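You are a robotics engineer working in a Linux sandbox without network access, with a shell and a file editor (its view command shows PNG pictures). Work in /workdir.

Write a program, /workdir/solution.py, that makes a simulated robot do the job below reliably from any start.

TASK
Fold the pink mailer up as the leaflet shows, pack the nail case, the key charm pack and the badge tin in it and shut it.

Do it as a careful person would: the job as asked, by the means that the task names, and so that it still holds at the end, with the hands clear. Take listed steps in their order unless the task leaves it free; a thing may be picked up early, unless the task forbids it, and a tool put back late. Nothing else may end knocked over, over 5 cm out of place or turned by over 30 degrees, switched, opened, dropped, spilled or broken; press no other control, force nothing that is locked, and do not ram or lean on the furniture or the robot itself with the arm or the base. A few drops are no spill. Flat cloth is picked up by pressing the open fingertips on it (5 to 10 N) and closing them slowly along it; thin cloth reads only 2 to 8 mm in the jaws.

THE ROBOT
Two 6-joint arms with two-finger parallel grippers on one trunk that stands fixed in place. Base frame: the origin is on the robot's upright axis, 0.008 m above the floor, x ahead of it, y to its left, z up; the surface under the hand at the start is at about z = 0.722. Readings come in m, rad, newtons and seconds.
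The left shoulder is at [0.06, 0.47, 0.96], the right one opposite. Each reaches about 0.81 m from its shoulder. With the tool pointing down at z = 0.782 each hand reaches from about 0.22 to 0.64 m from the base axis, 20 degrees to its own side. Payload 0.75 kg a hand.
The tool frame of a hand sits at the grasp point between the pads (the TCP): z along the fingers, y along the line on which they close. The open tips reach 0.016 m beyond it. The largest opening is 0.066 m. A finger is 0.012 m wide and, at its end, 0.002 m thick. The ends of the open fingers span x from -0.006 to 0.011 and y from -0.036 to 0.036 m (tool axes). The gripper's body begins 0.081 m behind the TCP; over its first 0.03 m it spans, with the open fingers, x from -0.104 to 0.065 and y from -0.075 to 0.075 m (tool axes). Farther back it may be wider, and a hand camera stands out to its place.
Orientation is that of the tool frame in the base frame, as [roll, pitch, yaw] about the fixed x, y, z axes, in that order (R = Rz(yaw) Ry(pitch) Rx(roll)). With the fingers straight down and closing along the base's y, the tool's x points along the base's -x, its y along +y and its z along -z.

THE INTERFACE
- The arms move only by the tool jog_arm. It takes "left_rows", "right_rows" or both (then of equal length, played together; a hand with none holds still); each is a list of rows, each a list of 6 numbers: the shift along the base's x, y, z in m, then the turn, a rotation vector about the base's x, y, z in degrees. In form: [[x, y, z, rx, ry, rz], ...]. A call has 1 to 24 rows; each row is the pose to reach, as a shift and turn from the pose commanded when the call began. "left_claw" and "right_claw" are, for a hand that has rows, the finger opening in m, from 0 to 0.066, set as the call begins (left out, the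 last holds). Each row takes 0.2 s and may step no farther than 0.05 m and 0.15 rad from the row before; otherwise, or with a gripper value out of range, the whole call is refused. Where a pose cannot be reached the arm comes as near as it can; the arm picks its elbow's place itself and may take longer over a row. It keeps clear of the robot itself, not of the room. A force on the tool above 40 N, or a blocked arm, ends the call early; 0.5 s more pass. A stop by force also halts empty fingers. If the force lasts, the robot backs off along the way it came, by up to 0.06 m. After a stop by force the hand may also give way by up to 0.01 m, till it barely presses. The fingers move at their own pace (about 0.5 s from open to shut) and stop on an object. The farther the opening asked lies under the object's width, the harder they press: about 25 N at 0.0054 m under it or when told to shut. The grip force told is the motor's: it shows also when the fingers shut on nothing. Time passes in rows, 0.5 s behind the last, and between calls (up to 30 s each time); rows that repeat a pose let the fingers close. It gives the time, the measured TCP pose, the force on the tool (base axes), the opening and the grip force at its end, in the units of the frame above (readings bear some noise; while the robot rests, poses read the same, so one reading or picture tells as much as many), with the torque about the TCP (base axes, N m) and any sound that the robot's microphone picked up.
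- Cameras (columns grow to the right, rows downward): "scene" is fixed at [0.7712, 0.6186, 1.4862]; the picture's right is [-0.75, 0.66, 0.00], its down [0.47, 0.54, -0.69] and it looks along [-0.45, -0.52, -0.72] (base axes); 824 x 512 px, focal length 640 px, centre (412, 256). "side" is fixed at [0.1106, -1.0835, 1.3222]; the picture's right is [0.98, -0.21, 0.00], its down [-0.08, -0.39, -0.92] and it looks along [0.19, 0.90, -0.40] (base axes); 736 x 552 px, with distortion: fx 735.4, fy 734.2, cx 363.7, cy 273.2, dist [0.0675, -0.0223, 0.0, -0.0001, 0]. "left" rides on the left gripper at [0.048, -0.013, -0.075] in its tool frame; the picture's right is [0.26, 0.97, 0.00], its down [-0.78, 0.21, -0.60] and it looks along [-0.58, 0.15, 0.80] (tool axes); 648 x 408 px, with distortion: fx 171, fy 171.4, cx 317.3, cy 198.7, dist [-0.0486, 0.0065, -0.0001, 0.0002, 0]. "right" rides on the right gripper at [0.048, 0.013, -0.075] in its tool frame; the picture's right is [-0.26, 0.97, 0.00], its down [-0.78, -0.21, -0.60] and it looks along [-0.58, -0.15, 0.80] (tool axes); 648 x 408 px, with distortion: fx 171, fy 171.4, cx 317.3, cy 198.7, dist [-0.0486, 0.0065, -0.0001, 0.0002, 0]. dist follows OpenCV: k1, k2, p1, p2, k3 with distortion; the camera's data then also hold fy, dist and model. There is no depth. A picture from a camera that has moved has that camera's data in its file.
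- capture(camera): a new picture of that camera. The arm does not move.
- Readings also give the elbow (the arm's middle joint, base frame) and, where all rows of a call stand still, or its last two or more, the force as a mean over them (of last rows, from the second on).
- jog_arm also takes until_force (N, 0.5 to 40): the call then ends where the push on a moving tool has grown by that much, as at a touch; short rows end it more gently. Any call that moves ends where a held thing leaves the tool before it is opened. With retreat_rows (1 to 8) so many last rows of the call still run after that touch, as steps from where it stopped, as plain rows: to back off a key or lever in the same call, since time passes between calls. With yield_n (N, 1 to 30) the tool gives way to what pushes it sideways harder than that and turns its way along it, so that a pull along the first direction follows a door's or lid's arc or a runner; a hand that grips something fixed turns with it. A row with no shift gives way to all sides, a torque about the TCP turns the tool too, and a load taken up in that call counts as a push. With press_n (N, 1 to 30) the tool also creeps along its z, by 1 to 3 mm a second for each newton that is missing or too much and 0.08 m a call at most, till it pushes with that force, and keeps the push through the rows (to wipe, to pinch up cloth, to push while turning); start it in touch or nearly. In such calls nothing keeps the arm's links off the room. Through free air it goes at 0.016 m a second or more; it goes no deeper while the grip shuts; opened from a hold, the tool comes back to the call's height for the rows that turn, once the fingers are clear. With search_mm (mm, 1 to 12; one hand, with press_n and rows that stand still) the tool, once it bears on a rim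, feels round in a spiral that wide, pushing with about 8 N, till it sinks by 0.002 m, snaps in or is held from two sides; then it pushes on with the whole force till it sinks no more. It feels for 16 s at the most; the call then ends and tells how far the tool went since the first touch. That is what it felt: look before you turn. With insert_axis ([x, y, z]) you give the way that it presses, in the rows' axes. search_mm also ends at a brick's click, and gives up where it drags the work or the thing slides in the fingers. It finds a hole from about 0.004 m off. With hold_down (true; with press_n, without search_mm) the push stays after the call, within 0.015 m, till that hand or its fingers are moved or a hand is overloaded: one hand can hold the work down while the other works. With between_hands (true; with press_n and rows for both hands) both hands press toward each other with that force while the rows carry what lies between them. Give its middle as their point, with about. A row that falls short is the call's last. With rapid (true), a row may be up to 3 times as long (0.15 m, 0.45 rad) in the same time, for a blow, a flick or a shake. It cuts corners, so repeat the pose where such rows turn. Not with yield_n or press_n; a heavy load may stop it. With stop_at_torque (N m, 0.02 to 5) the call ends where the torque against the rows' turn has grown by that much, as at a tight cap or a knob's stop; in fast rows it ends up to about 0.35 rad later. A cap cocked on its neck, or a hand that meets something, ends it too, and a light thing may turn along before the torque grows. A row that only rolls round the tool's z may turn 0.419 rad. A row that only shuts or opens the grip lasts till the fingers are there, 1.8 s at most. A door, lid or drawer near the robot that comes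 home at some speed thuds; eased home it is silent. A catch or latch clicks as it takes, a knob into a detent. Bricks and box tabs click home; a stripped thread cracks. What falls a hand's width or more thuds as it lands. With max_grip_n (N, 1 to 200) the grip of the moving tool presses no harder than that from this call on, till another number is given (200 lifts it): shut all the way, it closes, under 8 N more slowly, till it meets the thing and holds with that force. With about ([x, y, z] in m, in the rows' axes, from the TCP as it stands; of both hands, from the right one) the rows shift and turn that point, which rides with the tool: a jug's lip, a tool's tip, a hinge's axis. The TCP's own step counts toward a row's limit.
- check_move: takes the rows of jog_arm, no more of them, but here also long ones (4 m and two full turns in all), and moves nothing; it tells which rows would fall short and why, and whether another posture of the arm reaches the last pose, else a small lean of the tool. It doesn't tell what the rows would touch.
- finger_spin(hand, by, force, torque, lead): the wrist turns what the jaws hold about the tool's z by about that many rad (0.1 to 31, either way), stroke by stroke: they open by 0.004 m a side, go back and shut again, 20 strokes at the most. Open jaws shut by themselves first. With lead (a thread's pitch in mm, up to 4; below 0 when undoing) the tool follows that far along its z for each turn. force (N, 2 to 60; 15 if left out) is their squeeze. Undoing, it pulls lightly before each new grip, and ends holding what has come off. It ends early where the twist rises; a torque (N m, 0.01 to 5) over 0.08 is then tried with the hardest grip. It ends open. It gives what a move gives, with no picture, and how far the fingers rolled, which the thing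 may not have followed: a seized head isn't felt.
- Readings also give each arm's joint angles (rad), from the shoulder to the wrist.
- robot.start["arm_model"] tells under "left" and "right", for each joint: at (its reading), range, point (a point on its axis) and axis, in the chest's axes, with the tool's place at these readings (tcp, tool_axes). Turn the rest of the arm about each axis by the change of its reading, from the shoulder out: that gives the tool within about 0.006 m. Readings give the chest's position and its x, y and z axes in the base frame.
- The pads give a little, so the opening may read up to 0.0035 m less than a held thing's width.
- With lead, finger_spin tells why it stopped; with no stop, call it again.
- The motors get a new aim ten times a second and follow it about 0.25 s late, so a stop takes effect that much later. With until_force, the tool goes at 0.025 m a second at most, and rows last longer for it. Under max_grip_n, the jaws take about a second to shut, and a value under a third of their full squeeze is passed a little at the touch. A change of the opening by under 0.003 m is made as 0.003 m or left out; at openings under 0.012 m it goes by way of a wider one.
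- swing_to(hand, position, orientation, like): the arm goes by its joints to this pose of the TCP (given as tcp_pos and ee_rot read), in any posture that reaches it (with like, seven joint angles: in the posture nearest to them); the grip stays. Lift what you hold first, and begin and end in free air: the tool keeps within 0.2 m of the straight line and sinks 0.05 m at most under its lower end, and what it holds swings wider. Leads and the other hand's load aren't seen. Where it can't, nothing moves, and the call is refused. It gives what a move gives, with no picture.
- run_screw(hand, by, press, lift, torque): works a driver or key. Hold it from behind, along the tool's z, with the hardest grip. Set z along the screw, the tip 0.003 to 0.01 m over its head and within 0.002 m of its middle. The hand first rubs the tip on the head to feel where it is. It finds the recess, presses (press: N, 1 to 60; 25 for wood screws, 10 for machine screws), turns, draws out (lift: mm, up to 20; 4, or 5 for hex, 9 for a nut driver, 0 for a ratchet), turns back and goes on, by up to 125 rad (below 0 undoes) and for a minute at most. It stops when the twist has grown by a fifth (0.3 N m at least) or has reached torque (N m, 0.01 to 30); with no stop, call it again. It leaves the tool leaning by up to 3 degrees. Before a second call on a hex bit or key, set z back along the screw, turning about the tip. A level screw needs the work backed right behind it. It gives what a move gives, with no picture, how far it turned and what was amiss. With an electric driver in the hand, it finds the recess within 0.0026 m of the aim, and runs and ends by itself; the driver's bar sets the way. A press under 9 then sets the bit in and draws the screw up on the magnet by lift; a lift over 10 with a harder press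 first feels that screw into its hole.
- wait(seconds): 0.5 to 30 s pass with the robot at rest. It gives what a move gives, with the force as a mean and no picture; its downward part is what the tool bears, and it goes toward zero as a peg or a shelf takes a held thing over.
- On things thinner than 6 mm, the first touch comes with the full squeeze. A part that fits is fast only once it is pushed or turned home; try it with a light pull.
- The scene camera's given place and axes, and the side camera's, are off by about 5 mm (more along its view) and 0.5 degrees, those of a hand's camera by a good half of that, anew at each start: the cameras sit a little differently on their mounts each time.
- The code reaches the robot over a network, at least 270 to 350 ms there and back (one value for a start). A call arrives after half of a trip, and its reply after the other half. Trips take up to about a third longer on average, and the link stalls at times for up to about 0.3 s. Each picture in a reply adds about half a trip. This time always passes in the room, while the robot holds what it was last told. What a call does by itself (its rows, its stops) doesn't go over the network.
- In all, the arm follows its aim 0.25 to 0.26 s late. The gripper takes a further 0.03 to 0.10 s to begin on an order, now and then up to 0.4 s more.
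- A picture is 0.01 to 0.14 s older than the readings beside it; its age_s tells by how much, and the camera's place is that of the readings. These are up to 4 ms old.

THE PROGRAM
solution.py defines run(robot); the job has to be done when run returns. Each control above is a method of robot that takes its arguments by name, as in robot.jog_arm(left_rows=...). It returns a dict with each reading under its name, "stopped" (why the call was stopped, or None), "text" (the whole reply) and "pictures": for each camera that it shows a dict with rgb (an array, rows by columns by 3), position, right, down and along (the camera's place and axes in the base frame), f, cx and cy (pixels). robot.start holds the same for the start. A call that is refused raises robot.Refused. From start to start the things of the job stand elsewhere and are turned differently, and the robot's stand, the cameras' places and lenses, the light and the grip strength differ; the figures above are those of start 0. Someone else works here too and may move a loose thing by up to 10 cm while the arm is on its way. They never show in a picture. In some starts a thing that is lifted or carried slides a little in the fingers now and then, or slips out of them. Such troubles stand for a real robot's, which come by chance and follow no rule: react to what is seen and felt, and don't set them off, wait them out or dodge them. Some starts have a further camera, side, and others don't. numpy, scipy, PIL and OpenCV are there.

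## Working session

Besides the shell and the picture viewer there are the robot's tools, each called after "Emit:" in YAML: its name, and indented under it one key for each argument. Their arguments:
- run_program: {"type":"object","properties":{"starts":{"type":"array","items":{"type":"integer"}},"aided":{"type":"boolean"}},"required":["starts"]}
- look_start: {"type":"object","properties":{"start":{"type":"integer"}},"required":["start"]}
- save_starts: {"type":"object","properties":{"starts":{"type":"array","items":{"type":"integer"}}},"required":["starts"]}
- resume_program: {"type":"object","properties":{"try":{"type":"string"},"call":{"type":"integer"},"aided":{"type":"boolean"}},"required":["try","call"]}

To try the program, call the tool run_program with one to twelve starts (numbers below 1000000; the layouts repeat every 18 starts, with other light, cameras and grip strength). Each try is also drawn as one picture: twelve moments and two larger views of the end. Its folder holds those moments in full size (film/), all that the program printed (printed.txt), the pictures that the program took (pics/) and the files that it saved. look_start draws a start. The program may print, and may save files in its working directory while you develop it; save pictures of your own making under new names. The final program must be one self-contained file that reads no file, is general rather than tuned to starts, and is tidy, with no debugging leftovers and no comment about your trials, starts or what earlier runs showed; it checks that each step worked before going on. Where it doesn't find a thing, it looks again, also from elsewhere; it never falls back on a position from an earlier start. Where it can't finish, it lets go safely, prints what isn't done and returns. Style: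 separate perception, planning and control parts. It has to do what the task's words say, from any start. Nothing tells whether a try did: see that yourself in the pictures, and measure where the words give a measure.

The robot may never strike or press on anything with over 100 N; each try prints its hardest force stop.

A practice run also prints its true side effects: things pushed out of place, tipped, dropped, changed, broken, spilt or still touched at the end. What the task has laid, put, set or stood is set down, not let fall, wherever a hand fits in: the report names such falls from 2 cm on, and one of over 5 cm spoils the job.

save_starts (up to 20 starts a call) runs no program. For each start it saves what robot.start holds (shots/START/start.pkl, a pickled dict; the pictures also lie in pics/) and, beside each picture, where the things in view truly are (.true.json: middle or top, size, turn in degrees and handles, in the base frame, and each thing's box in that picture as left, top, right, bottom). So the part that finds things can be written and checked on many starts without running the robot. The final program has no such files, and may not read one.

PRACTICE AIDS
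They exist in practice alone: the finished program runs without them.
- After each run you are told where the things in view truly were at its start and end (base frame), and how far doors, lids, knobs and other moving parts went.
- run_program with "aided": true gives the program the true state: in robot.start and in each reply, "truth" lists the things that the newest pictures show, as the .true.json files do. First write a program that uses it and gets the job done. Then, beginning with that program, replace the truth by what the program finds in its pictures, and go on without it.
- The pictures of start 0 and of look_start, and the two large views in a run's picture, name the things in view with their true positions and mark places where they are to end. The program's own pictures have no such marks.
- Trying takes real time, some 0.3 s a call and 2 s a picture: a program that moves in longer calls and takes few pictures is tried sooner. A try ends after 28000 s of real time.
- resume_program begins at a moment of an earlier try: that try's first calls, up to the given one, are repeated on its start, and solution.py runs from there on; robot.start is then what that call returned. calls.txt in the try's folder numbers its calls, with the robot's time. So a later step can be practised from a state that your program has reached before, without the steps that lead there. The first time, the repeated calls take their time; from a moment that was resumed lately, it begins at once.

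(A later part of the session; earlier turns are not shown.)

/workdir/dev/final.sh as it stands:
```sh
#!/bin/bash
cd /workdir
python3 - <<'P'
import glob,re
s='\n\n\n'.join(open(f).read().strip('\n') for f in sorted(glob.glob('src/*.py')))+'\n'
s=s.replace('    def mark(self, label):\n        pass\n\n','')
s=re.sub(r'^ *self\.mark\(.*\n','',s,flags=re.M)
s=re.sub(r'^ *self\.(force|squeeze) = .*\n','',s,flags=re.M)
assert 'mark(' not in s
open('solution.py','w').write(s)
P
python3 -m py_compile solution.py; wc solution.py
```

```bash
cd /workdir && cat src/50_plan.py
```

```text
# ----------------------------------------------------------------------------
# Planning: fingertip poses for each fold. They are laid out for the left hand
# and the mailer's left half; a Side mirrors them for the right.
# ----------------------------------------------------------------------------

ENDS = {"front": -1, "back": 1}
LOCKED = (90, 82, 97)
PIN_OPENING = 13
BERTHS = {"nail case": -58.5, "key charm pack": 53.5, "badge tin": -2}
BERTHS_BEFORE = {name: list(BERTHS.values())[:number] for number, name in enumerate(BERTHS)}
# How far a hand that takes a thing leans along it and tips across it.
PACKING_SLANT = (15, 0)
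TRAY_SLANTS = [(15, tip) for tip in (0, -7, 7, -13, 13)]
ANY_SLANT = TRAY_SLANTS + [(lean, 0) for lean in (0, -15, 28, -28)]
GRIP_HEIGHTS = {"nail case": 7, "key charm pack": 7, "badge tin": 11}
# Place of the fingertips, lean to the side and ahead, and turn of the jaws.
CALIBRATION_VIEWS = (((-10, 170, 250), 0, 0, 0), ((60, 60, 150), 5, -5, -50), ((130, 110, 100), 35, -10, 0),
                     ((60, 160, 120), 0, 20, 70), ((40, 60, 100), 45, 0, 40), ((60, 40, 100), 5, 0, 0),
                     ((100, 170, 110), 50, 4, -90), ((50, 30, 110), 0, -18, -180), ((40, 195, 235), 8, 0, -90))
LOOKOUTS = ((0.32, 0.33), (0.22, 0.38), (0.42, 0.26), (0.42, 0.42), (0.24, 0.22))
PARKING = [(x, y) for x in np.arange(0.32, 0.53, 0.02) for y in np.arange(0.31, 0.44, 0.02)]


def leaning(out=0, ahead=0):
    """The way from the fingertips to the wrist of a hand that leans to its own side and toward the lid."""
    return rx(-out) @ ry(ahead) @ UP


def on_panel(name, folds, u, v, out=0):
    """Where a point of the flat blank comes to lie; out is its distance from the mid-plane, toward the outside."""
    r, t = panel_frames(folds)[name]
    return r @ [u, v, -out] + t


class Side:
    """The mailer's frame as one hand sees it, with v growing toward that hand."""

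    def __init__(self, frame, hand):
        self.frame = frame
        self.flip = np.diag([1.0, SIDE[hand], 1.0])

    def pose(self, place, back, jaw, finger=0):
        """The jaws close along jaw; the point that lies finger mm along it from their middle comes to place."""
        z = -unit(np.asarray(back, float))
        y = unit(jaw - z * (z @ jaw))
        return self.frame.pose(self.flip @ (place - y * finger), self.flip @ np.c_[np.cross(y, z), y, z] @ self.flip)

    def shifted(self, pose, by):
        return pose[0] + self.frame.axes @ self.flip @ by * MM, pose[1]


def backed_off(pose, back=0, up=0):
    return pose[0] + (UP * up - pose[1][:, 2] * back) * MM, pose[1]


def flat_press(side, u, v, lean=30):
    return side.pose((u, v, CARD - 0.5 + 5 * sin(lean)), leaning(lean), U)


def lever(side, crease, outward, jaw, width, angle, dip=1.9, lean=0):
    """One fingertip on a crease and the other dip mm lower, at the flap's cut edge; the hand turns with the flap."""
    turn = angle - np.degrees(dip / width)
    back = UP * cos(turn) - outward * sin(turn)
    along = outward * cos(turn) + UP * sin(turn)
    aside = abs(np.cross(outward, UP))
    place = np.r_[crease, CARD - 0.5] + outward + back * 5 * abs(sin(lean))
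    sign = jaw @ outward
    return side.pose(place, back * cos(lean) + aside * sin(lean), along * sign, -sign * width / 2)


def under_edge(edge, outward, slope, depth, half):
    """Where a fingertip stands that reaches so deep under a flap's edge, along the given slope."""
    return edge + outward * (half * sin(slope) - depth * cos(slope)) - UP * (half * cos(slope) + depth * sin(slope))


def back_ear_grip(side, wall, ear=None, radius=22, finger=0):
    """A pinch on the back ear, which is turned so that the hand stays above the table at every angle of the wall."""
    name = "left back ear"
    folds = {"back": wall, name: np.interp(wall, (20, 80, 95, 162), (44, 0, 0, -40))}
    r = panel_frames(folds)[name][0]
    place = on_panel(name, folds if ear is None else {**folds, name: ear}, 98, EAR_V + radius)
    return side.pose(place, r @ [cos(66), sin(66), 0], -r[:, 2], finger)


def front_wall_push(side, wall):
    """The outer fingertip of the half-open claw on the front wall's outside."""
    edge = on_panel("front", {"front": wall}, -LID_U, -76)
    place = under_edge(edge, -U, max(wall, 65), 15, 1.5)
    return side.pose(place, leaning(16, -np.interp(wall, (30, 60, 165), (18, 26, 40))), U, -28)


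def front_wall_grip(side, wall, v=58, lean=20):
    """The jaws astride the front wall's upper edge."""
    r = ry(wall)
    return side.pose(on_panel("front", {"front": wall}, -BASE_U - 36, v), r @ [-cos(lean), sin(lean), 0], -r[:, 2])


def side_folds(outer, top, inner, hand="left"):
    return {hand + " outer": outer, hand + " top": top, hand + " inner": inner}


def ear_push(side, wall_name, wall, ear):
    """The leading fingertip on the outside of an ear of a standing wall.

    It begins low, where it doesn't tip the wall over; at the back the hand then ducks under the wing.
    """
    name, end = f"left {wall_name} ear", ENDS[wall_name]
    late = np.interp(ear, (50, 100), (0, 1))
    place = on_panel(name, {wall_name: wall, name: ear}, (BASE_U + 13 + 18 * late) * end, EAR_V + 46 - 9 * late, 4)
    turn = rz(np.interp(ear, (0, 80), (-18 * (end > 0), 0)))
    return side.pose(place, turn @ leaning(48 + (15 if end > 0 else -18) * late, 4), turn @ U, -23 * end)


def ear_pinch(side, wall_name, wall, width):
    """One fingertip on a wall's outside and the other one on its ear, which is folded toward it."""
    end = ENDS[wall_name]
    place = on_panel(wall_name, {wall_name: wall}, 90 * end, EAR_V - 23, CARD / 2)
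    return side.pose(place, leaning(63 if end > 0 else 30, 4), U, width / 2 * end)


def side_wall_grip(side, outer, slope):
    """A pinch on the inner wall's cut edge; slope is that wall's angle from the table."""
    top = (slope - outer - 20) / 3
    place = on_panel("left inner", side_folds(outer, top, 2 * top + 20), -4, INNER_V + 46)
    return side.pose(place, leaning(min(90 - slope, 48), np.interp(slope, (50, 80), (6, -4))), V)


def side_wall_press(side, angles, depth):
    """The outer fingertip of the open claw on the inner wall; the hand leans to the front, clear of the lid."""
    place = on_panel("left inner", side_folds(*angles), -4, INNER_V + depth, 2) + UP * 2
    return side.pose(place, leaning(10, -29), V, 30)


def side_wall_roll(side, angles):
    """The inner fingertip on the inner wall; the other one comes down behind the outer wall: (pose, opening)."""
    roll = angles[1] + angles[2]
    place = on_panel("left inner", side_folds(*angles), -23, INNER_V + np.interp(roll, (60, 100), (46, 51)), 2)
    lean = np.interp(roll, (100, 155), (16, -5))
    width = min(OPEN, (BASE_V + 2 - place[1]) / cos(lean)) if roll > 100 and angles[0] >= 90 else OPEN
    return side.pose(place, leaning(lean, -5), -V, width / 2), width


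def side_wall_squeeze(side, lean):
    """The shut jaws astride a side wall that is rolled over, low down."""
    return side.pose(np.array([-23, BASE_V - 3.5 - 25 * sin(lean + 5), 16]), leaning(lean, -5), -V)


def ridge_grip(side):
    """The jaws astride a side wall that is rolled over."""
    return side.pose(np.array([-16, BASE_V - 3.5, 40]), leaning(0, -25), -V)


def ridge_pin(side):
    """One fingertip on the rim of a finished side wall and the other one against its outside, clear of the lid."""
    return side.pose(np.array([-25, BASE_V - 4.5, WALL + CARD]), leaning(62, 4), V, -PIN_OPENING / 2)


def lid_folds(lid=0, tuck=0, wing=0):
    return {"back": 90, "lid": lid, "tuck": tuck, "left wing": wing}


def tuck_grip(side, tuck):
    """A pinch on the tuck's end, from the side."""
    folds = lid_folds(tuck=tuck)
    r = panel_frames(folds)["tuck"][0]
    return side.pose(on_panel("tuck", folds, TUCK_U + 24, 60), r @ [cos(65), sin(65), 0], r[:, 2])


def wing_push(side, wing):
    """The leading fingertip on the outside of a wing of the upright lid."""
    place = on_panel("left wing", lid_folds(wing=wing), LID_U + 62, LID_V + np.interp(wing, (50, 100), (42, 37)), 4)
    turn = rz(np.interp(wing, (0, 80), (-18, 0)))
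    return side.pose(place, turn @ leaning(76, 4), turn @ U, -23)


def wing_pinch(side, width):
    """One fingertip behind the upright lid and the other one on its wing, which is folded toward it."""
    return side.pose(on_panel("lid", lid_folds(), LID_U + 60, LID_V - 23, CARD / 2), leaning(76, 4), U, width / 2)


def tuck_lift(side, lid, tuck):
    """The shut claw, from the side, under the tuck."""
    return side.pose(on_panel("tuck", lid_folds(lid, tuck), TUCK_U + 42, 65, -24), leaning(68, 4), U)


def tuck_guide(side, lid, tuck, pitch, slack=0):
    """The front fingertip on the tuck and the rear one on the lid, or so far behind it: (pose, opening)."""
    folds = lid_folds(lid, tuck)
    place, jaw = on_panel("tuck", folds, TUCK_U + 43, 30, 2.5), ry(pitch) @ U
    normal = -panel_frames(folds)["lid"][0][:, 2]
    width = (on_panel("lid", folds, LID_U, 0, 2.5) - place) @ normal / (jaw @ normal) + slack
    width = min(width, OPEN)
    return side.pose(place - UP * 4, ry(pitch) @ leaning(14), jaw, -width / 2), width


def lid_push(side, lid, pitch, width):
    """The rear fingertip on the lid's middle; the other one comes clear of the tuck."""
    place = on_panel("lid", lid_folds(lid), LID_U + 68, 30, 2.5)
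    return side.pose(place - UP * 4, ry(pitch) @ leaning(14), ry(pitch) @ U, width / 2)


def tipped(pose, pivot, turn):
    r = exp_rot(np.radians(turn))
    return pivot + r @ (pose[0] - pivot), r @ pose[1]


def thing_grip(thing, height=7, slant=PACKING_SLANT):
    """The jaws across the short side of a thing with this frame."""
    lean, tip = slant
    return thing.pose((6 * sin(lean), 0, height), rx(tip) @ ry(-lean) @ rz(180) @ DOWN)


def off_middle(name, lying):
    """Where a thing in the tray is taken, from its middle, so that the hand clears the front wall and the lid."""
    length, width, _ = THINGS[name]
    axis, most = U if length == width else lying.axes @ U, 5 + (length - width) / 2
    return axis * axis[0] * np.clip(5 - lying.origin[0] / MM, -most, most)


def berth_grip(frame, name, packed):
    """The grip on a thing at its place in the tray.

    Beside a side wall it is tipped, so that the fingers clear that wall. The tin goes midway between the
    other two, and the fingertips stay just above them.
    """
    v, outward = BERTHS[name], np.round(BERTHS[name] / 55)
    neighbours = sorted((corners(other, packed[other])[:, 1] for other in packed if other != name), key=np.mean)
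    if not outward and len(neighbours) == 2:
        v = np.clip((neighbours[0].max() + neighbours[1].min()) / 2, -20, 20)
    berth = frame.moved((3 + (off_middle(name, packed[name])[0] / 3 if name in packed else 0), v, CARD))
    grip = thing_grip(berth, GRIP_HEIGHTS[name] + (0 if outward else 7))
    return tipped(grip, berth.world(-V * outward * THINGS[name][1] / 2), berth.axes @ U * outward * 18)


def corners(name, lying):
    return lying.origin[:2] / MM + thing_outline(name, lying.heading)


def lies_clear(name, lying):
    """Whether a thing in the tray leaves room for the wings and the tuck."""
    u, v = corners(name, lying).T
    return u.min() > 4 - BASE_U and abs(v).max() < LID_V - 3


def rake_stroke(frame, lying):
    """Where the fingertips come down on a thing that lies against a wall, and the shift that draws it off."""
    u, v, _ = lying.origin / MM
    inward = -np.sign(v)
    shift = np.array([np.clip(3 - u, -15, 15), inward * np.clip(abs(v) - 34, 0, 35), 0])
    return frame.moved((np.clip(u, -22, 8), np.clip(v + 8 * inward, -58, 58), 0)), frame.axes @ shift * MM


def crowds(frame, thing):
    """Whether a thing lies on the table so near the tray that a hand on it might meet the lid."""
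    return np.all(abs(frame.local(thing.origin)[:2]) < 235) and not over_base(frame, thing)


def thing_radius(name):
    return np.linalg.norm(thing_outline(name, 0)[0])


def in_the_way(name, place, frames):
    """Whether a thing lies where the hands fold the mailer, or where the blank passes through these frames."""
    passing = min(np.linalg.norm(RIM_POINTS - frame.local(place), axis=1).min() for frame in frames)
    return min(abs(place[1]) / MM - 250, passing) < thing_radius(name) + 25


def clearance(frame, pose, opening):
    """How far a hand stays from the tray and its upright lid, in mm."""
    fingers = [(x * reach, s * (opening / 2 + thick), z) for x in (-1, 1) for s in (-1, 1)
               for reach, thick, z in ((7, 2, 16), (16, 13, -10), (25, 26, -40), (25, 34, -60))]
    points = np.vstack([(part[:, None] + part).reshape(-1, 3) / 2 for part in (np.array(fingers) * MM, HAND_CORNERS)])
    u, v, z = frame.local(pose[0] + (points - TIP) @ pose[1].T).T
    to_walls = np.maximum(abs(np.maximum(abs(u) - BASE_U, abs(v) - BASE_V + 4)) - 4, z - WALL - 2)
    to_lid = np.maximum.reduce([BASE_U - 2 - u, u - BASE_U - 30, abs(v) - 141, WALL - z, z - 240])
    return np.minimum(to_walls, to_lid).min()


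def carried(pose, start, frames):
    """The poses of a hand that takes the mailer from its start frame through the others."""
    return [frame.pose(start.local(pose[0]), start.axes.T @ pose[1]) for frame in frames]
```

```bash
cd /workdir && cat src/20_model.py src/55_control.py
```

```text
# ----------------------------------------------------------------------------
# The mailer: a tree of flat panels. Its frame has u toward the lid, v to the
# left and z up from the table; lengths are in mm and angles in degrees.
# ----------------------------------------------------------------------------

CARD = 3.0
BASE_U, BASE_V = 59.0, 98.4
WALL = 63.0
EAR_V = 95.0
INNER_V = BASE_V + WALL + 7
LID_V = 86.8
LID_U = BASE_U + WALL
TUCK_U = 236.4
THINGS = {"nail case": (82, 44, 17), "key charm pack": (70, 48, 18), "badge tin": (54, 54, 18)}


def mirrored(half):
    """An outline that is symmetric in v, from its left half."""
    return list(half) + [(u, -v) for u, v in reversed(half)]


def mailer_panels():
    """name -> (parent, a point of the crease, its axis, outline in the flat blank)."""
    panels = {
        "base": (None, (0, 0), (0, 0), mirrored([(BASE_U, BASE_V), (-BASE_U, BASE_V)])),
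        "front": ("base", (-BASE_U, 0), (0, 1),
                  mirrored([(-BASE_U, EAR_V), (-LID_U, EAR_V), (-LID_U, 10.5), (-114.6, 7.4), (-111.7, 2)])),
        "back": ("base", (BASE_U, 0), (0, -1), mirrored([(LID_U, EAR_V), (BASE_U, EAR_V)])),
        "lid": ("back", (LID_U, 0), (0, -1), mirrored([(TUCK_U, LID_V), (LID_U, LID_V)])),
        "tuck": ("lid", (TUCK_U, 0), (0, -1),
                 mirrored([(293, 64), (291.6, 71), (287.5, 77.5), (281, 82), (274, 83.8), (TUCK_U, 83.8)])),
    }
    ear = [(62, EAR_V), (119.5, EAR_V), (117, 124), (103, 149.5), (66, 149.5), (62.5, 146)]
    wing = [(124, LID_V), (228.5, LID_V), (210, 141), (171.5, 141), (152, 128), (134, 111), (129.5, 104), (125.5, 95)]
    for hand, s in SIDE.items():
        def own(points, flip=1, s=s):
            return [(u * flip, v * s) for u, v in points][::s * flip]
        outer, top = BASE_V + WALL, INNER_V
        panels.update({
            hand + " front ear": ("front", (0, s * EAR_V), (s, 0), own(ear, -1)),
            hand + " back ear": ("back", (0, s * EAR_V), (s, 0), own(ear)),
            hand + " wing": ("lid", (0, s * LID_V), (s, 0), own(wing)),
            hand + " outer": ("base", (0, s * BASE_V), (s, 0),
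                              own([(-60.4, BASE_V), (60.4, BASE_V), (60.4, outer), (-60.4, outer)])),
            hand + " top": (hand + " outer", (0, s * outer), (s, 0),
                            own([(-56.5, outer), (56.5, outer), (56.5, top), (-56.5, top)])),
            hand + " inner": (hand + " top", (0, s * top), (s, 0),
                              own([(-56.5, top), (56.5, top), (53.5, 229), (-53.5, 229)])),
        })
    return panels


PANELS = mailer_panels()


def panel_frames(folds):
    """name -> (R, t): takes a point of the flat blank (z from its mid-plane) to the mailer's frame."""
    frames = {"base": (np.eye(3), np.array([0, 0, CARD / 2]))}
    for name, (parent, point, axis, _) in PANELS.items():
        if parent:
            r, t = frames[parent]
            turn = rx(folds.get(name, 0) * axis[0]) if axis[0] else ry(folds.get(name, 0) * axis[1])
            crease = np.array([*point, 0.0])
            frames[name] = (r @ turn, t + r @ (crease - turn @ crease))
    return frames


def stacked_frames(folds):
    return [np.array(part) for part in zip(*panel_frames(folds).values())]


def rest_angle(bent):
    """Where a crease springs back to after it was bent so far."""
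    return max(0.0, 0.55 * (bent - 8))


def rim_samples():
    """Points on the panels' rims in the flat blank: their places, outward normals and panel numbers."""
    found = []
    for number, (_, _, _, outline) in enumerate(PANELS.values()):
        for a, b in zip(np.array(outline), np.roll(outline, -1, 0)):
            length = np.linalg.norm(b - a)
            along = (b - a) / length
            for p in a + along * np.arange(2.5, length - 2, 4)[:, None]:
                on_tab = abs(p[1]) > 228 and 17 < abs(p[0]) < 45
                if not on_tab:
                    found.append([*p, 0, along[1], -along[0], 0, number])
    found = np.array(found)
    return found[:, :3], found[:, 3:6], found[:, 6].astype(int)


def panel_map():
    """The flat blank as a picture of panel numbers, a cell to a mm, with the base's middle at MAP_MIDDLE."""
    cells = np.full((2 * MAP_MIDDLE + 1,) * 2, 255, np.uint8)
    for number, (_, _, _, outline) in enumerate(PANELS.values()):
        cv2.fillPoly(cells, [np.int32(np.round(outline) + MAP_MIDDLE)], number)
    return cells


def hangs_on(name, crease):
    return name is not None and (name == crease or hangs_on(PANELS[name][0], crease))


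MAP_MIDDLE = 300
PANEL_MAP = panel_map()
CREASES = list(PANELS)[1:]
HANGS_ON = np.array([[hangs_on(name, crease) for crease in CREASES] for name in PANELS])
CREASE_POINTS = np.array([[*PANELS[name][1], 0] for name in CREASES], float)
CREASE_AXES = np.array([[*PANELS[name][2], 0] for name in CREASES], float)
RIM_POINTS, RIM_NORMALS, RIM_PANELS = rim_samples()


def meets_card(frames, eye, rays):
    """Which of the rays from the eye meet the mailer; all in its frame."""
    r, t = frames
    start = np.einsum("pij,pi->pj", r, eye - t).astype(np.float32)[..., None]
    ways = r.transpose(0, 2, 1).astype(np.float32) @ rays.T.astype(np.float32)
    reach = -start[:, 2:] / np.where(ways[:, 2:] == 0, np.float32(1e-9), ways[:, 2:])
    cells = np.clip(start[:, :2] + ways[:, :2] * reach + (MAP_MIDDLE + 0.5), 0, 2 * MAP_MIDDLE).astype(int)
    return ((PANEL_MAP[cells[:, 1], cells[:, 0]] == np.arange(len(r))[:, None]) & (reach[:, 0] > 0)).any(0)



# ----------------------------------------------------------------------------
# Control: true fingertip paths -> jog rows, with the joints' sag and friction fed forward
# ----------------------------------------------------------------------------

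ROW_TIME = 0.2
SAG = np.array([0, 3.1, 1.85, 14, 8, 50]) * 1e-3
FRICTION = np.array([3.0, 7.6, 7.7, 2.7, 3.6, 3.8]) * 1e-3
FRICTION_BY_LOAD = np.array([0, 1.4, 0, 0, 0, 0]) * 1e-3
STIFFNESS = np.array([150, 265, 260, 100, 150, 50])


class Trouble(Exception):
    """A step that cannot be done as planned."""


def gravity_load(hand, q):
    points, axes, tool = chain(hand, q)
    pivots = points[[0, 0, 1, 2, 2, 2]]
    lumps = ((points[1], 1.0, 2), (points[2], 0.5, 3), (points[2] + tool @ [-0.01, 0, 0.09], 0.8, 6))
    load = np.zeros(6)
    for place, mass, carriers in lumps:
        lever = place - pivots[:carriers]
        load[:carriers] += 9.8 * mass * (lever[:, 0] * axes[:carriers, 1] - lever[:, 1] * axes[:carriers, 0])
    return load


class Arm:
    """One arm's calibration and state. A pose is (place of the fingertips' middle, tool axes)."""

    def __init__(self, hand, reply):
        self.hand = hand
        self.offset = np.zeros(6)
        self.mount = np.zeros(6)
        self.read(reply)
        self.take_over()

    def read(self, reply):
        self.tcp = np.array(reply[self.hand + "_tcp_pos"])
        self.tool = Rotation.from_euler("xyz", reply[self.hand + "_ee_rot"]).as_matrix()
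        self.angles = reply[self.hand + "_joint angles"]
        self.bent = 1 if self.angles[5] >= 0 else -1
        self.q = inverse(self.hand, self.tcp, self.tool, self.bent)
        self.force = np.array(reply.get(self.hand + "_mean force", reply[self.hand + "_ft_force"]))
        self.width = reply[self.hand + "_grip_width"] / MM
        self.squeeze = reply[self.hand + "_finger_force"]

    def halt(self):
        """After a stop the robot commands what holds the measured pose; that is known only roughly."""
        self.command = forward(self.hand, self.q - SAG * gravity_load(self.hand, self.q))
        self.adrift = True

    def take_over(self, keep_aim=False):
        """Goes on from the measured pose; an aim that is kept is taken up again with the next move."""
        self.halt()
        self.slack = keep_aim
        if not keep_aim:
            self.aim = self.q
            self.lean = np.zeros(6)
            self.push = np.zeros(3)

    def true_pose(self, q):
        tcp, tool = forward(self.hand, q + self.offset)
        return tcp + tool @ TIP, tool

    @property
    def pose(self):
        return self.true_pose(self.q)

    @property
    def aimed(self):
        return self.true_pose(self.aim)

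    @property
    def held_up(self):
        """How far the fingertips stand above their aim, in mm."""
        return (self.pose[0] - self.aimed[0])[2] / MM

    def joints(self, pose):
        """The joint readings that give a true pose; None where the arm cannot get there."""
        q = inverse(self.hand, pose[0] - pose[1] @ TIP, pose[1], self.bent)
        if q is None:
            return None
        q = q - self.offset
        inside = np.all(q > JOINT_LOW + 0.02) and np.all(q < JOINT_HIGH - 0.02)
        inside = inside and q[2] > 0.36 and abs(q[4]) > 0.12 and not meets_platform(self.hand, q)
        return q if inside or abs(q - self.aim).max() < 0.02 else None

    def ease(self, pose):
        """How far a pose is from the arm's limits, in rad; negative where the arm cannot get there."""
        q = self.joints(pose)
        return -1 if q is None else min(*(q - JOINT_LOW), *(JOINT_HIGH - q), q[2] - 0.36, abs(q[4]) - 0.12)

    def push_torque(self, q):
        lever = forward(self.hand, q)[1] @ TIP
        return jacobian(self.hand, q).T @ np.r_[self.push, np.cross(lever, self.push)]

    def command_for(self, q, lean):
        load = gravity_load(self.hand, q)
        lead = lean * (FRICTION + FRICTION_BY_LOAD * abs(load)) - SAG * load
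        if self.push.any():
            lead = lead + self.push_torque(q) / STIFFNESS
        return forward(self.hand, q + lead)


def blend(a, b, t):
    return a[0] + (b[0] - a[0]) * t, exp_rot(log_rot(b[1] @ a[1].T) * t) @ a[1]


def gap(a, b):
    return np.linalg.norm(b[0] - a[0]), np.linalg.norm(log_rot(b[1] @ a[1].T))


class Rig:
    """Both arms and the cameras."""

    def __init__(self, robot):
        self.robot = robot
        self.reply = robot.start
        self.clicks = 0
        self.arms = {hand: Arm(hand, robot.start) for hand in HANDS}

    def __getitem__(self, hand):
        return self.arms[hand]

    def note(self, reply):
        self.reply = reply
        self.clicks += sum(line.count("click") for line in reply["text"].splitlines() if line.startswith("heard"))
        for arm in self.arms.values():
            arm.read(reply)

    def call(self, control, **arguments):
        try:
            self.note(control(**arguments))
        except self.robot.Refused as refusal:
            raise Trouble(f"a move was refused: {refusal}") from refusal

    def anchor(self, hand, **posture):
        """Makes the commanded pose known, by a swing to where the hand stands in free air."""
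        arm = self[hand]
        command = arm.command_for(arm.q, np.zeros(6))
        angles = Rotation.from_matrix(command[1]).as_euler("xyz")
        self.call(self.robot.swing_to, hand=hand, position=command[0].tolist(), orientation=angles.tolist(), **posture)
        arm.take_over()
        arm.command, arm.adrift = command, False

    def bend_wrist(self, hand, bent):
        """Changes to the posture with the wrist bent forward (1) or back (-1), out on the hand's own side."""
        arm = self[hand]
        if arm.bent != bent:
            s = SIDE[hand]
            self.travel({hand: arm.true_pose(np.radians([-15 * s, -15, 125, -90 * s, 25, 90 * s]))})
            like = np.array(arm.angles)
            like[[4, 6]] -= np.pi * np.sign(like[[4, 6]])
            like[5] *= -1
            self.anchor(hand, like=like.tolist())

    def sample(self, paths, speed, turn_speed):
        """Rows (aimed joints, friction lean, command) for each hand; waypoints are passed together."""
        rows = {h: [(self[h].aim, self[h].lean, self[h].command)] for h in paths}
        now = {h: self[h].aimed for h in paths}

        def add(states):
            new = {h: (q, lean, self[h].command_for(q, lean)) for h, (q, lean) in states.items()}
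            parts = max(max(np.divide(gap(rows[h][-1][2], new[h][2]), (0.048, 0.14))) for h in new)
            for h, (q, lean, command) in new.items():
                last = rows[h][-1][2]
                rows[h] += [(q, lean, blend(last, command, t)) for t in np.linspace(0, 1, int(parts) + 2)[1:]]

        for k in range(max(map(len, paths.values()))):
            goal = {h: path[min(k, len(path) - 1)] for h, path in paths.items()}
            seconds = max(max(np.divide(gap(now[h], goal[h]), (speed, turn_speed))) for h in paths)
            count = int(seconds / ROW_TIME + 0.8) or 1
            for i in range(1, count + 1):
                states, sharp = {}, False
                for h in paths:
                    q = self[h].joints(blend(now[h], goal[h], i / count))
                    if q is None or abs(q - rows[h][-1][0]).max() > 2:
                        raise Trouble(f"the {h} hand cannot reach {np.round(goal[h][0], 3)}")
                    step = q - rows[h][-1][0]
                    lean = np.clip(rows[h][-1][1] + step / 0.001, -1, 1)
                    sharp |= bool(np.any((abs(lean - rows[h][-1][1]) * abs(step))[1:3] > 0.008))
                    states[h] = (q, lean)
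                if sharp and i == 1:
                    add({h: (rows[h][-1][0], states[h][1]) for h in paths})
                add(states)
            now = goal
        return {h: r[1:] for h, r in rows.items()}

    def move(self, paths, speed=0.15, turn_speed=0.65, claws=None, dwell=0, holding=False, **options):
        """Takes each hand's fingertips through its poses; the claws (mm) are set as the move begins."""
        paths = {h: [p] if isinstance(p, tuple) else list(p) for h, p in paths.items()}
        claws, moving = claws or {}, list(paths)
        for h, arm in self.arms.items():
            if h in claws or arm.slack:
                paths.setdefault(h, [arm.aimed])
        rows = {h: r + r[-1:] * dwell for h, r in self.sample(paths, speed, turn_speed).items()}
        openings = {h + "_claw": round(float(np.clip(width, 0, OPEN)) * MM, 4) for h, width in claws.items()}
        again = True
        while any(rows.values()):
            why = self.play({h: r[:24] for h, r in rows.items()}, {**options, **(openings if again else {})})
            again = "left the tool" in why and not holding
            if again:
                rows = self.rest_of(rows, why)
            elif why:
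                for hand, arm in self.arms.items():
                    arm.take_over(keep_aim=hand not in moving)
                raise Trouble(why)
            else:
                rows = {h: r[24:] for h, r in rows.items()}

    def play(self, rows, options):
        """One jog; gives why it ended early, if it did."""
        for h, own in rows.items():
            tcp, tool = self[h].command
            options[h + "_rows"] = [np.r_[p - tcp, np.degrees(log_rot(r @ tool.T))].tolist() for _, _, (p, r) in own]
        self.call(self.robot.jog_arm, **options)
        for h, own in rows.items():
            self[h].aim, self[h].lean, self[h].command = own[-1]
            self[h].slack = False
        return self.reply["stopped"] or ("a hand fell short" if "out of reach" in self.reply["text"] else "")

    def rest_of(self, rows, why):
        """The rows that go on from a stop, for both hands, since it set both commands to the measured poses."""
        told = re.search(r"row (\d+)", why)
        rows = {h: r[min(int(told[1]) if told else 24, len(r)) - 1:] for h, r in rows.items()}
        count = max(map(len, rows.values()))
        for h, arm in self.arms.items():
            own = rows.get(h, [(arm.aim, arm.lean, arm.command)] * count)
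            arm.halt()
            rows[h] = [(*own[0][:2], blend(arm.command, own[0][2], share)) for share in (0.34, 0.67)] + own
        return rows

    def travel(self, paths, claws=None, speed=0.22, **options):
        """Goes through free air from pose to pose by the joints, so that the wrists turn the way they can."""
        dense = {}
        for hand, path in paths.items():
            arm = self[hand]
            stops = [arm.aim] + [arm.joints(p) for p in ([path] if isinstance(path, tuple) else path)]
            if any(q is None for q in stops):
                raise Trouble(f"the {hand} hand cannot reach its work")
            dense[hand] = [arm.true_pose(q) for a, b in zip(stops, stops[1:])
                           for q in np.linspace(a, b, int(abs(b - a).max() / 0.36) + 2)[1:]]
        self.move(dense, speed, claws=claws, **options)

    def claw(self, hand, width, **options):
        self.move({}, claws={hand: width}, dwell=1, **options)

    def wait(self, seconds):
        self.call(self.robot.wait, seconds=seconds)

    def press(self, forces, **options):
        """Leans the hands down on what they touch with so many newtons, till they are told 0."""
        for hand, force in forces.items():
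            arm = self[hand]
            arm.push = np.array([0, 0, -force])
            arm.lean = np.tanh(arm.push_torque(arm.aim) / 0.4)
        self.move({hand: self[hand].aimed for hand in forces}, dwell=2, **options)

    def look(self, name):
        """A new picture; a hand's camera is placed by that arm's calibration."""
        view = View(self.robot.capture(camera=name)["pictures"][name], name)
        if name in HANDS:
            view.ride(self[name])
        return view
```

```bash
cd /workdir && cp solution.py /tmp/dev_solution.py && dev/final.sh && diff dev/final_050.py solution.py | head -300; cp dev/final_050.py solution.py
```

```text
  2163  12653 102752 solution.py
727,728c727,748
< def things_in_tray(view, frame):
<     """name -> frame, within the tray's frame, of the things that lie in it, on its base or on each other."""
---
> def over_base(frame, thing):
>     return bool(np.all(abs(frame.local(thing.origin)[:2]) < (BASE_U, BASE_V + 4)))
> 
> 
> def covers_rim(view, frame, name):
>     """Whether a thing hides a stretch of a side wall's rim from a camera above the tray."""
>     rims = [(u, s * (BASE_V - 4), WALL + CARD) for s in (1, -1) for u in range(-55, 56)]
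>     colour = sample_image(view.smooth, view.project(frame.world(rims))[None])
>     return np.sum(likeness(colour, view.table, name) > 0.6) >= 3
> 
> 
> def things_in_tray(view, frame, below):
>     """name -> frame, within the tray's frame, of the things that lie in it: on its base, on each other or on a rim.
> 
>     below tells for each thing at which v others were packed before it.
>     """
>     def fit(name, raised):
>         score, thing = find_thing(view, name, frame.origin[2] + (CARD + raised) * MM)
>         apart = min((abs(frame.local(thing.origin)[1] - v) for v in below[name] if thing), default=99)
>         likely = np.interp(apart, (24, 42), (18, 0))
>         return score * np.interp(abs(raised - likely), (0, 9, 18), (1, 0.8, 0.7)), thing
> 
731,734c751,754
<         fits = [find_thing(view, name, frame.origin[2] + (CARD + raised) * MM) for raised in (0, 9, 18)]
<         score, thing = max(((score * trust, thing) for (score, thing), trust in zip(fits, (1, 0.93, 0.93))),
<                            key=lambda fit: fit[0])
<         if score > 0.16 and np.all(abs(frame.local(thing.origin)[:2]) < (BASE_U, BASE_V)):
---
>         score, thing = fit(name, WALL) if covers_rim(view, frame, name) else (0, None)
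>         if score < 0.22 or abs(abs(frame.local(thing.origin)[1]) - 88) > 14:
>             score, thing = max((fit(name, raised) for raised in (0, 9, 18)), key=lambda one: one[0])
>         if score > 0.16 and over_base(frame, thing):
747a768
> BERTHS_BEFORE = {name: list(BERTHS.values())[:number] for number, name in enumerate(BERTHS)}
981a1003,1015
> def rake_stroke(frame, lying):
>     """Where the fingertips come down on a thing that lies against a wall, and the shift that draws it off."""
>     u, v, _ = lying.origin / MM
>     inward = -np.sign(v)
>     shift = np.array([np.clip(3 - u, -15, 15), inward * np.clip(abs(v) - 34, 0, 35), 0])
>     return frame.moved((np.clip(u, -22, 8), np.clip(v + 8 * inward, -58, 58), 0)), frame.axes @ shift * MM
> 
> 
> def crowds(frame, thing):
>     """Whether a thing lies on the table so near the tray that a hand on it might meet the lid."""
>     return np.all(abs(frame.local(thing.origin)[:2]) < 235) and not over_base(frame, thing)
> 
> 
999c1033
<     to_lid = np.maximum.reduce([abs(u - BASE_U) - 2, abs(v) - 141, WALL - z, z - 240])
---
>     to_lid = np.maximum.reduce([BASE_U - 2 - u, u - BASE_U - 30, abs(v) - 141, WALL - z, z - 240])
1277a1312
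> TRAY_X = 0.395
1278a1314
> TRIES = 7
1297a1334
>         self.raked = collections.Counter()
1460a1498,1508
>     def pin(self, hand):
>         """Keeps the tray from sliding, by leaning on the rim of a side wall from outside."""
>         self.survey(hand)
>         rig, side = self.rig, self.side(hand)
>         path = [side.shifted(ridge_pin(side), by) for by in ((0, 20, 6), (0, -3, 5), (0, -3, 0))]
>         self.approach(hand, path[0], PIN_OPENING, back=30)
>         rig.move({hand: path}, 0.03)
>         self.holder = hand, {"back": 50, "up": 10}
>         rig.press({hand: 12})
>         require(rig[hand].held_up > -7, "the fingertip has missed the side wall's rim")
> 
1472c1520
<             self.hold(other, self.station(hand, 0.395, 0.005, 0 if self.packed else 3))
---
>             self.hold(other, self.station(hand, TRAY_X, 0.005, 0 if self.packed else 3))
1815c1863
<     def facing(self, hand, name, thing, slants):
---
>     def facing(self, hand, name, thing, slants, margin=0):
1824c1872
<                 ease = min(ease, *(clearance(self.frame, pose, width + 8) / 40 for pose in poses))
---
>                 ease = min(ease, *((clearance(self.frame, pose, width + 8) - margin) / 40 for pose in poses))
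1891,1892c1939,1940
<     def over_tray(self, v, height):
<         return thing_grip(self.frame.moved((-20, v, height)))
---
>     def over_tray(self, v, height, u=-20):
>         return thing_grip(self.frame.moved((u, v, height)))
1897c1945
<         self.packed = things_in_tray(self.trim(hand), self.frame)
---
>         self.packed = things_in_tray(self.trim(hand), self.frame, BERTHS_BEFORE)
1901a1950,1966
>     def shift_tray(self, y):
>         self.hold(HANDS[int(self.frame.origin[1] + y < 0)], self.station("left", TRAY_X, y, 0))
>         self.release()
> 
>     def centre_tray(self):
>         """Brings a tray that stands aside back within both hands' reach; things in its way are put aside first."""
>         home = self.station("left", TRAY_X, 0, 0)
>         if self.frame.distance(home) < 40:
>             return
>         hand = HANDS[int(self.frame.origin[1] > 0)]
>         views = self.survey(hand), self.overlook(hand), self.look("scene")
>         for name in THINGS:
>             thing = next(filter(None, (self.spot(view, name) for view in views)), None)
>             if thing and abs(thing.origin[1]) < 0.25 and self.frame.local(thing.origin)[1] * SIDE[hand] > BASE_V:
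>                 self.park(hand, name, thing, [home])
>         self.shift_tray(0)
> 
1905,1907c1970,1971
<         if not self.facing(hand, name, thing, ANY_SLANT) and np.linalg.norm(self.frame.local(thing.origin)) < 230:
<             self.hold(OTHER[hand], self.station(OTHER[hand], 0.395, 0.08, 0))
<             self.release()
---
>         if crowds(self.frame, thing) and not self.facing(hand, name, thing, [PACKING_SLANT], 14):
>             self.shift_tray(-0.08 * SIDE[hand])
1917c1981
<         return hand, [self.over_tray(v, 76) for v in (160 * SIDE[hand], BERTHS[name] / 2)]
---
>         return hand, [self.over_tray(160 * SIDE[hand], 76, -14), self.over_tray(BERTHS[name] / 2, 76, -4)]
1926c1990
<         self.rig.move({hand: thing_grip(way[0], 90, way[1])}, claws={hand: THINGS[name][1] + 7})
---
>         self.rig.move({hand: thing_grip(way[0], max(45, 93 - lying.origin[2] / MM), way[1])}, claws={hand: THINGS[name][1] + 7})
1929a1994,2009
>     def rake(self, name):
>         """Draws a thing that lies against a wall toward the tray's middle, with the fingertips on its top."""
>         rig, hand = self.rig, HANDS[int(self.packed[name].origin[1] < 0)]
>         self.raked[name] += 1
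>         self.pin(OTHER[hand])
>         self.survey(hand)
>         spot, shift = rake_stroke(self.frame, self.packed[name])
>         rig.travel({hand: self.over_tray(195 * SIDE[hand], 170)}, {hand: 0})
>         rig.move({hand: [thing_grip(spot, 95), thing_grip(spot, 55)]}, 0.08)
>         with contextlib.suppress(Trouble):
>             rig.move({hand: thing_grip(spot, 14)}, 0.01, until_force=5)
>         rig.press({hand: 5})
>         place, tool = rig[hand].aimed
>         rig.move({hand: (place + shift, tool)}, 0.02, dwell=2)
>         self.leave(hand, back=70)
> 
1933a2014
>         self.centre_tray()
1947a2029,2031
>         if not path and self.raked[name] < 2:
>             self.rake(name)
>             raise Trouble(f"the {name} lay where the fingers do not fit round it")
1989,1999d2072
<     def pin(self, hand):
<         """Keeps the tray from sliding, by leaning on the rim of a side wall from outside."""
<         self.survey(hand)
<         rig, side = self.rig, self.side(hand)
<         path = [side.shifted(ridge_pin(side), by) for by in ((0, 20, 6), (0, -3, 5), (0, -3, 0))]
<         self.approach(hand, path[0], PIN_OPENING, back=30)
<         rig.move({hand: path}, 0.03)
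<         self.holder = hand, {"back": 50, "up": 10}
<         rig.press({hand: 12})
<         require(rig[hand].held_up > -7, "the fingertip has missed the side wall's rim")
< 
2072c2145
<         for _ in range(4):
---
>         for _ in range(TRIES):
```

```bash
cd /workdir && grep -n "def \|^class " src/40_vision.py; sed -n '/^def fit_mailer/,/^def flap_angle/p' src/40_vision.py
```

```text
11:class View:
14:    def __init__(self, picture, name):
24:    def ride(self, arm):
29:    def carried(self, offset, mount):
33:    def project(self, points):
44:    def rays(self, pixels):
53:    def on_plane(self, pixels, height):
58:    def from_above(self, image, middle, half, cell=1):
64:def sample_image(image, pixels):
70:class Frame:
73:    def __init__(self, origin, heading):
78:    def world(self, local):
81:    def local(self, world):
84:    def pose(self, local, tool=DOWN):
87:    def moved(self, local, turn=0):
90:    def way_to(self, goal):
96:    def distance(self, other):
101:def unit(vectors):
105:def profiles(view, points, tangents, steps):
113:def peaks(rows):
121:def rim_offsets(view, frame, folds, reach):
157:def finger_offsets(view, width, reach):
172:def fit_camera(view, finder, reaches, spread):
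195:def fit_camera_to_blank(view, frame):
205:def fit_mount(view, width):
214:def solve_calibration(fits, mounts, frame):
220:    def misfits(x):
229:    def seats(x):
242:def tint(colour):
247:class Outline:
250:    def __init__(self, view, middle, count=2500):
265:    def covered(self, frame, frames):
268:    def score(self, frame, frames):
271:    def agreement(self, frame, folds):
279:    def climb(self, frame, folds, steps):
296:    def sweep(self, frame, folds, name, span):
303:def fit_mailer(view, frame, folds, spans, pivot, guesses, searches):
330:def follow_mailer(view, frame, folds, spans):
341:def flap_angle(view, frame, folds, name):
347:    def paleness(angle):
358:def in_work_area(points):
362:def table_tint(view, height):
371:def bare_table(view):
377:def free_radius(view, middle, ignored, radius):
382:    def cell_of(place):
390:def find_blank(views, height):
402:    def fit(heading):
411:def card_tint(view, frame):
420:def ramp(values, none, full):
424:def likeness(colour, table, name):
436:def thing_outline(name, heading):
443:def match_thing(view, like, name, middle):
449:    def fit(heading):
464:def find_thing(view, name, floor):
479:def over_base(frame, thing):
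483:def covers_rim(view, frame, name):
490:def things_in_tray(view, frame, below):
495:    def fit(name, raised):
def fit_mailer(view, frame, folds, spans, pivot, guesses, searches):
    """The mailer's frame and folds as one picture shows them, truest at the pivot.

    The creases named in spans may stand anywhere within them, the others about as the folds say.
    """
    outline = Outline(view, frame.origin)
    spread = np.r_[[0.01] * 3, 0.008, 0.008, 0.1,
                   [12 if name in spans else 3 if abs(folds.get(name, 0)) > 3 else 0.7 for name in CREASES]]
    fits = []
    for guess, steps in itertools.product(guesses, searches):
        start, angles = outline.climb(guess, folds, steps)[0], dict(folds)
        for name, span in spans.items():
            angles[name] = outline.sweep(start, angles, name, span)
        angles = np.array([angles.get(name, 0) for name in CREASES])
        own = copy.copy(view)
        change, _, support = fit_camera(
            own, lambda reach, by: rim_offsets(own, start, dict(zip(CREASES, angles + by)), reach),
            (16, 12, 9, 7, 5, 4, 3, 3), spread)
        turn = view.axes @ own.axes.T
        heading = start.heading + np.degrees(log_rot(turn)[2])
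        lever = start.local(own.place + (pivot - view.place) @ turn)
        found = Frame(pivot - rz(heading) @ lever * MM, heading), dict(zip(CREASES, angles + change))
        agreement = outline.agreement(*found)
        fits.append(Fit(support * agreement ** 4, support, agreement, *found))
    return max(fits, key=lambda fit: fit.merit)


def follow_mailer(view, frame, folds, spans):
    """Fits the mailer where it was; unless it clearly is still there, also all round that place."""
    fit = fit_mailer(view, frame, folds, spans, frame.origin, [frame], ((), (24, 12, 6, 3)))
    if fit.merit < 140 or frame.distance(fit.frame) > 25:
        guesses = [frame.moved(rz(way) @ U * 70, turn) for way in range(0, 360, 60) for turn in (-15, 15)]
        other = fit_mailer(view, frame, folds, spans, frame.origin, guesses, [(24, 12, 6, 3)])
        if other.merit > 1.1 * fit.merit:
            return other
    return fit


def flap_angle(view, frame, folds, name):
```

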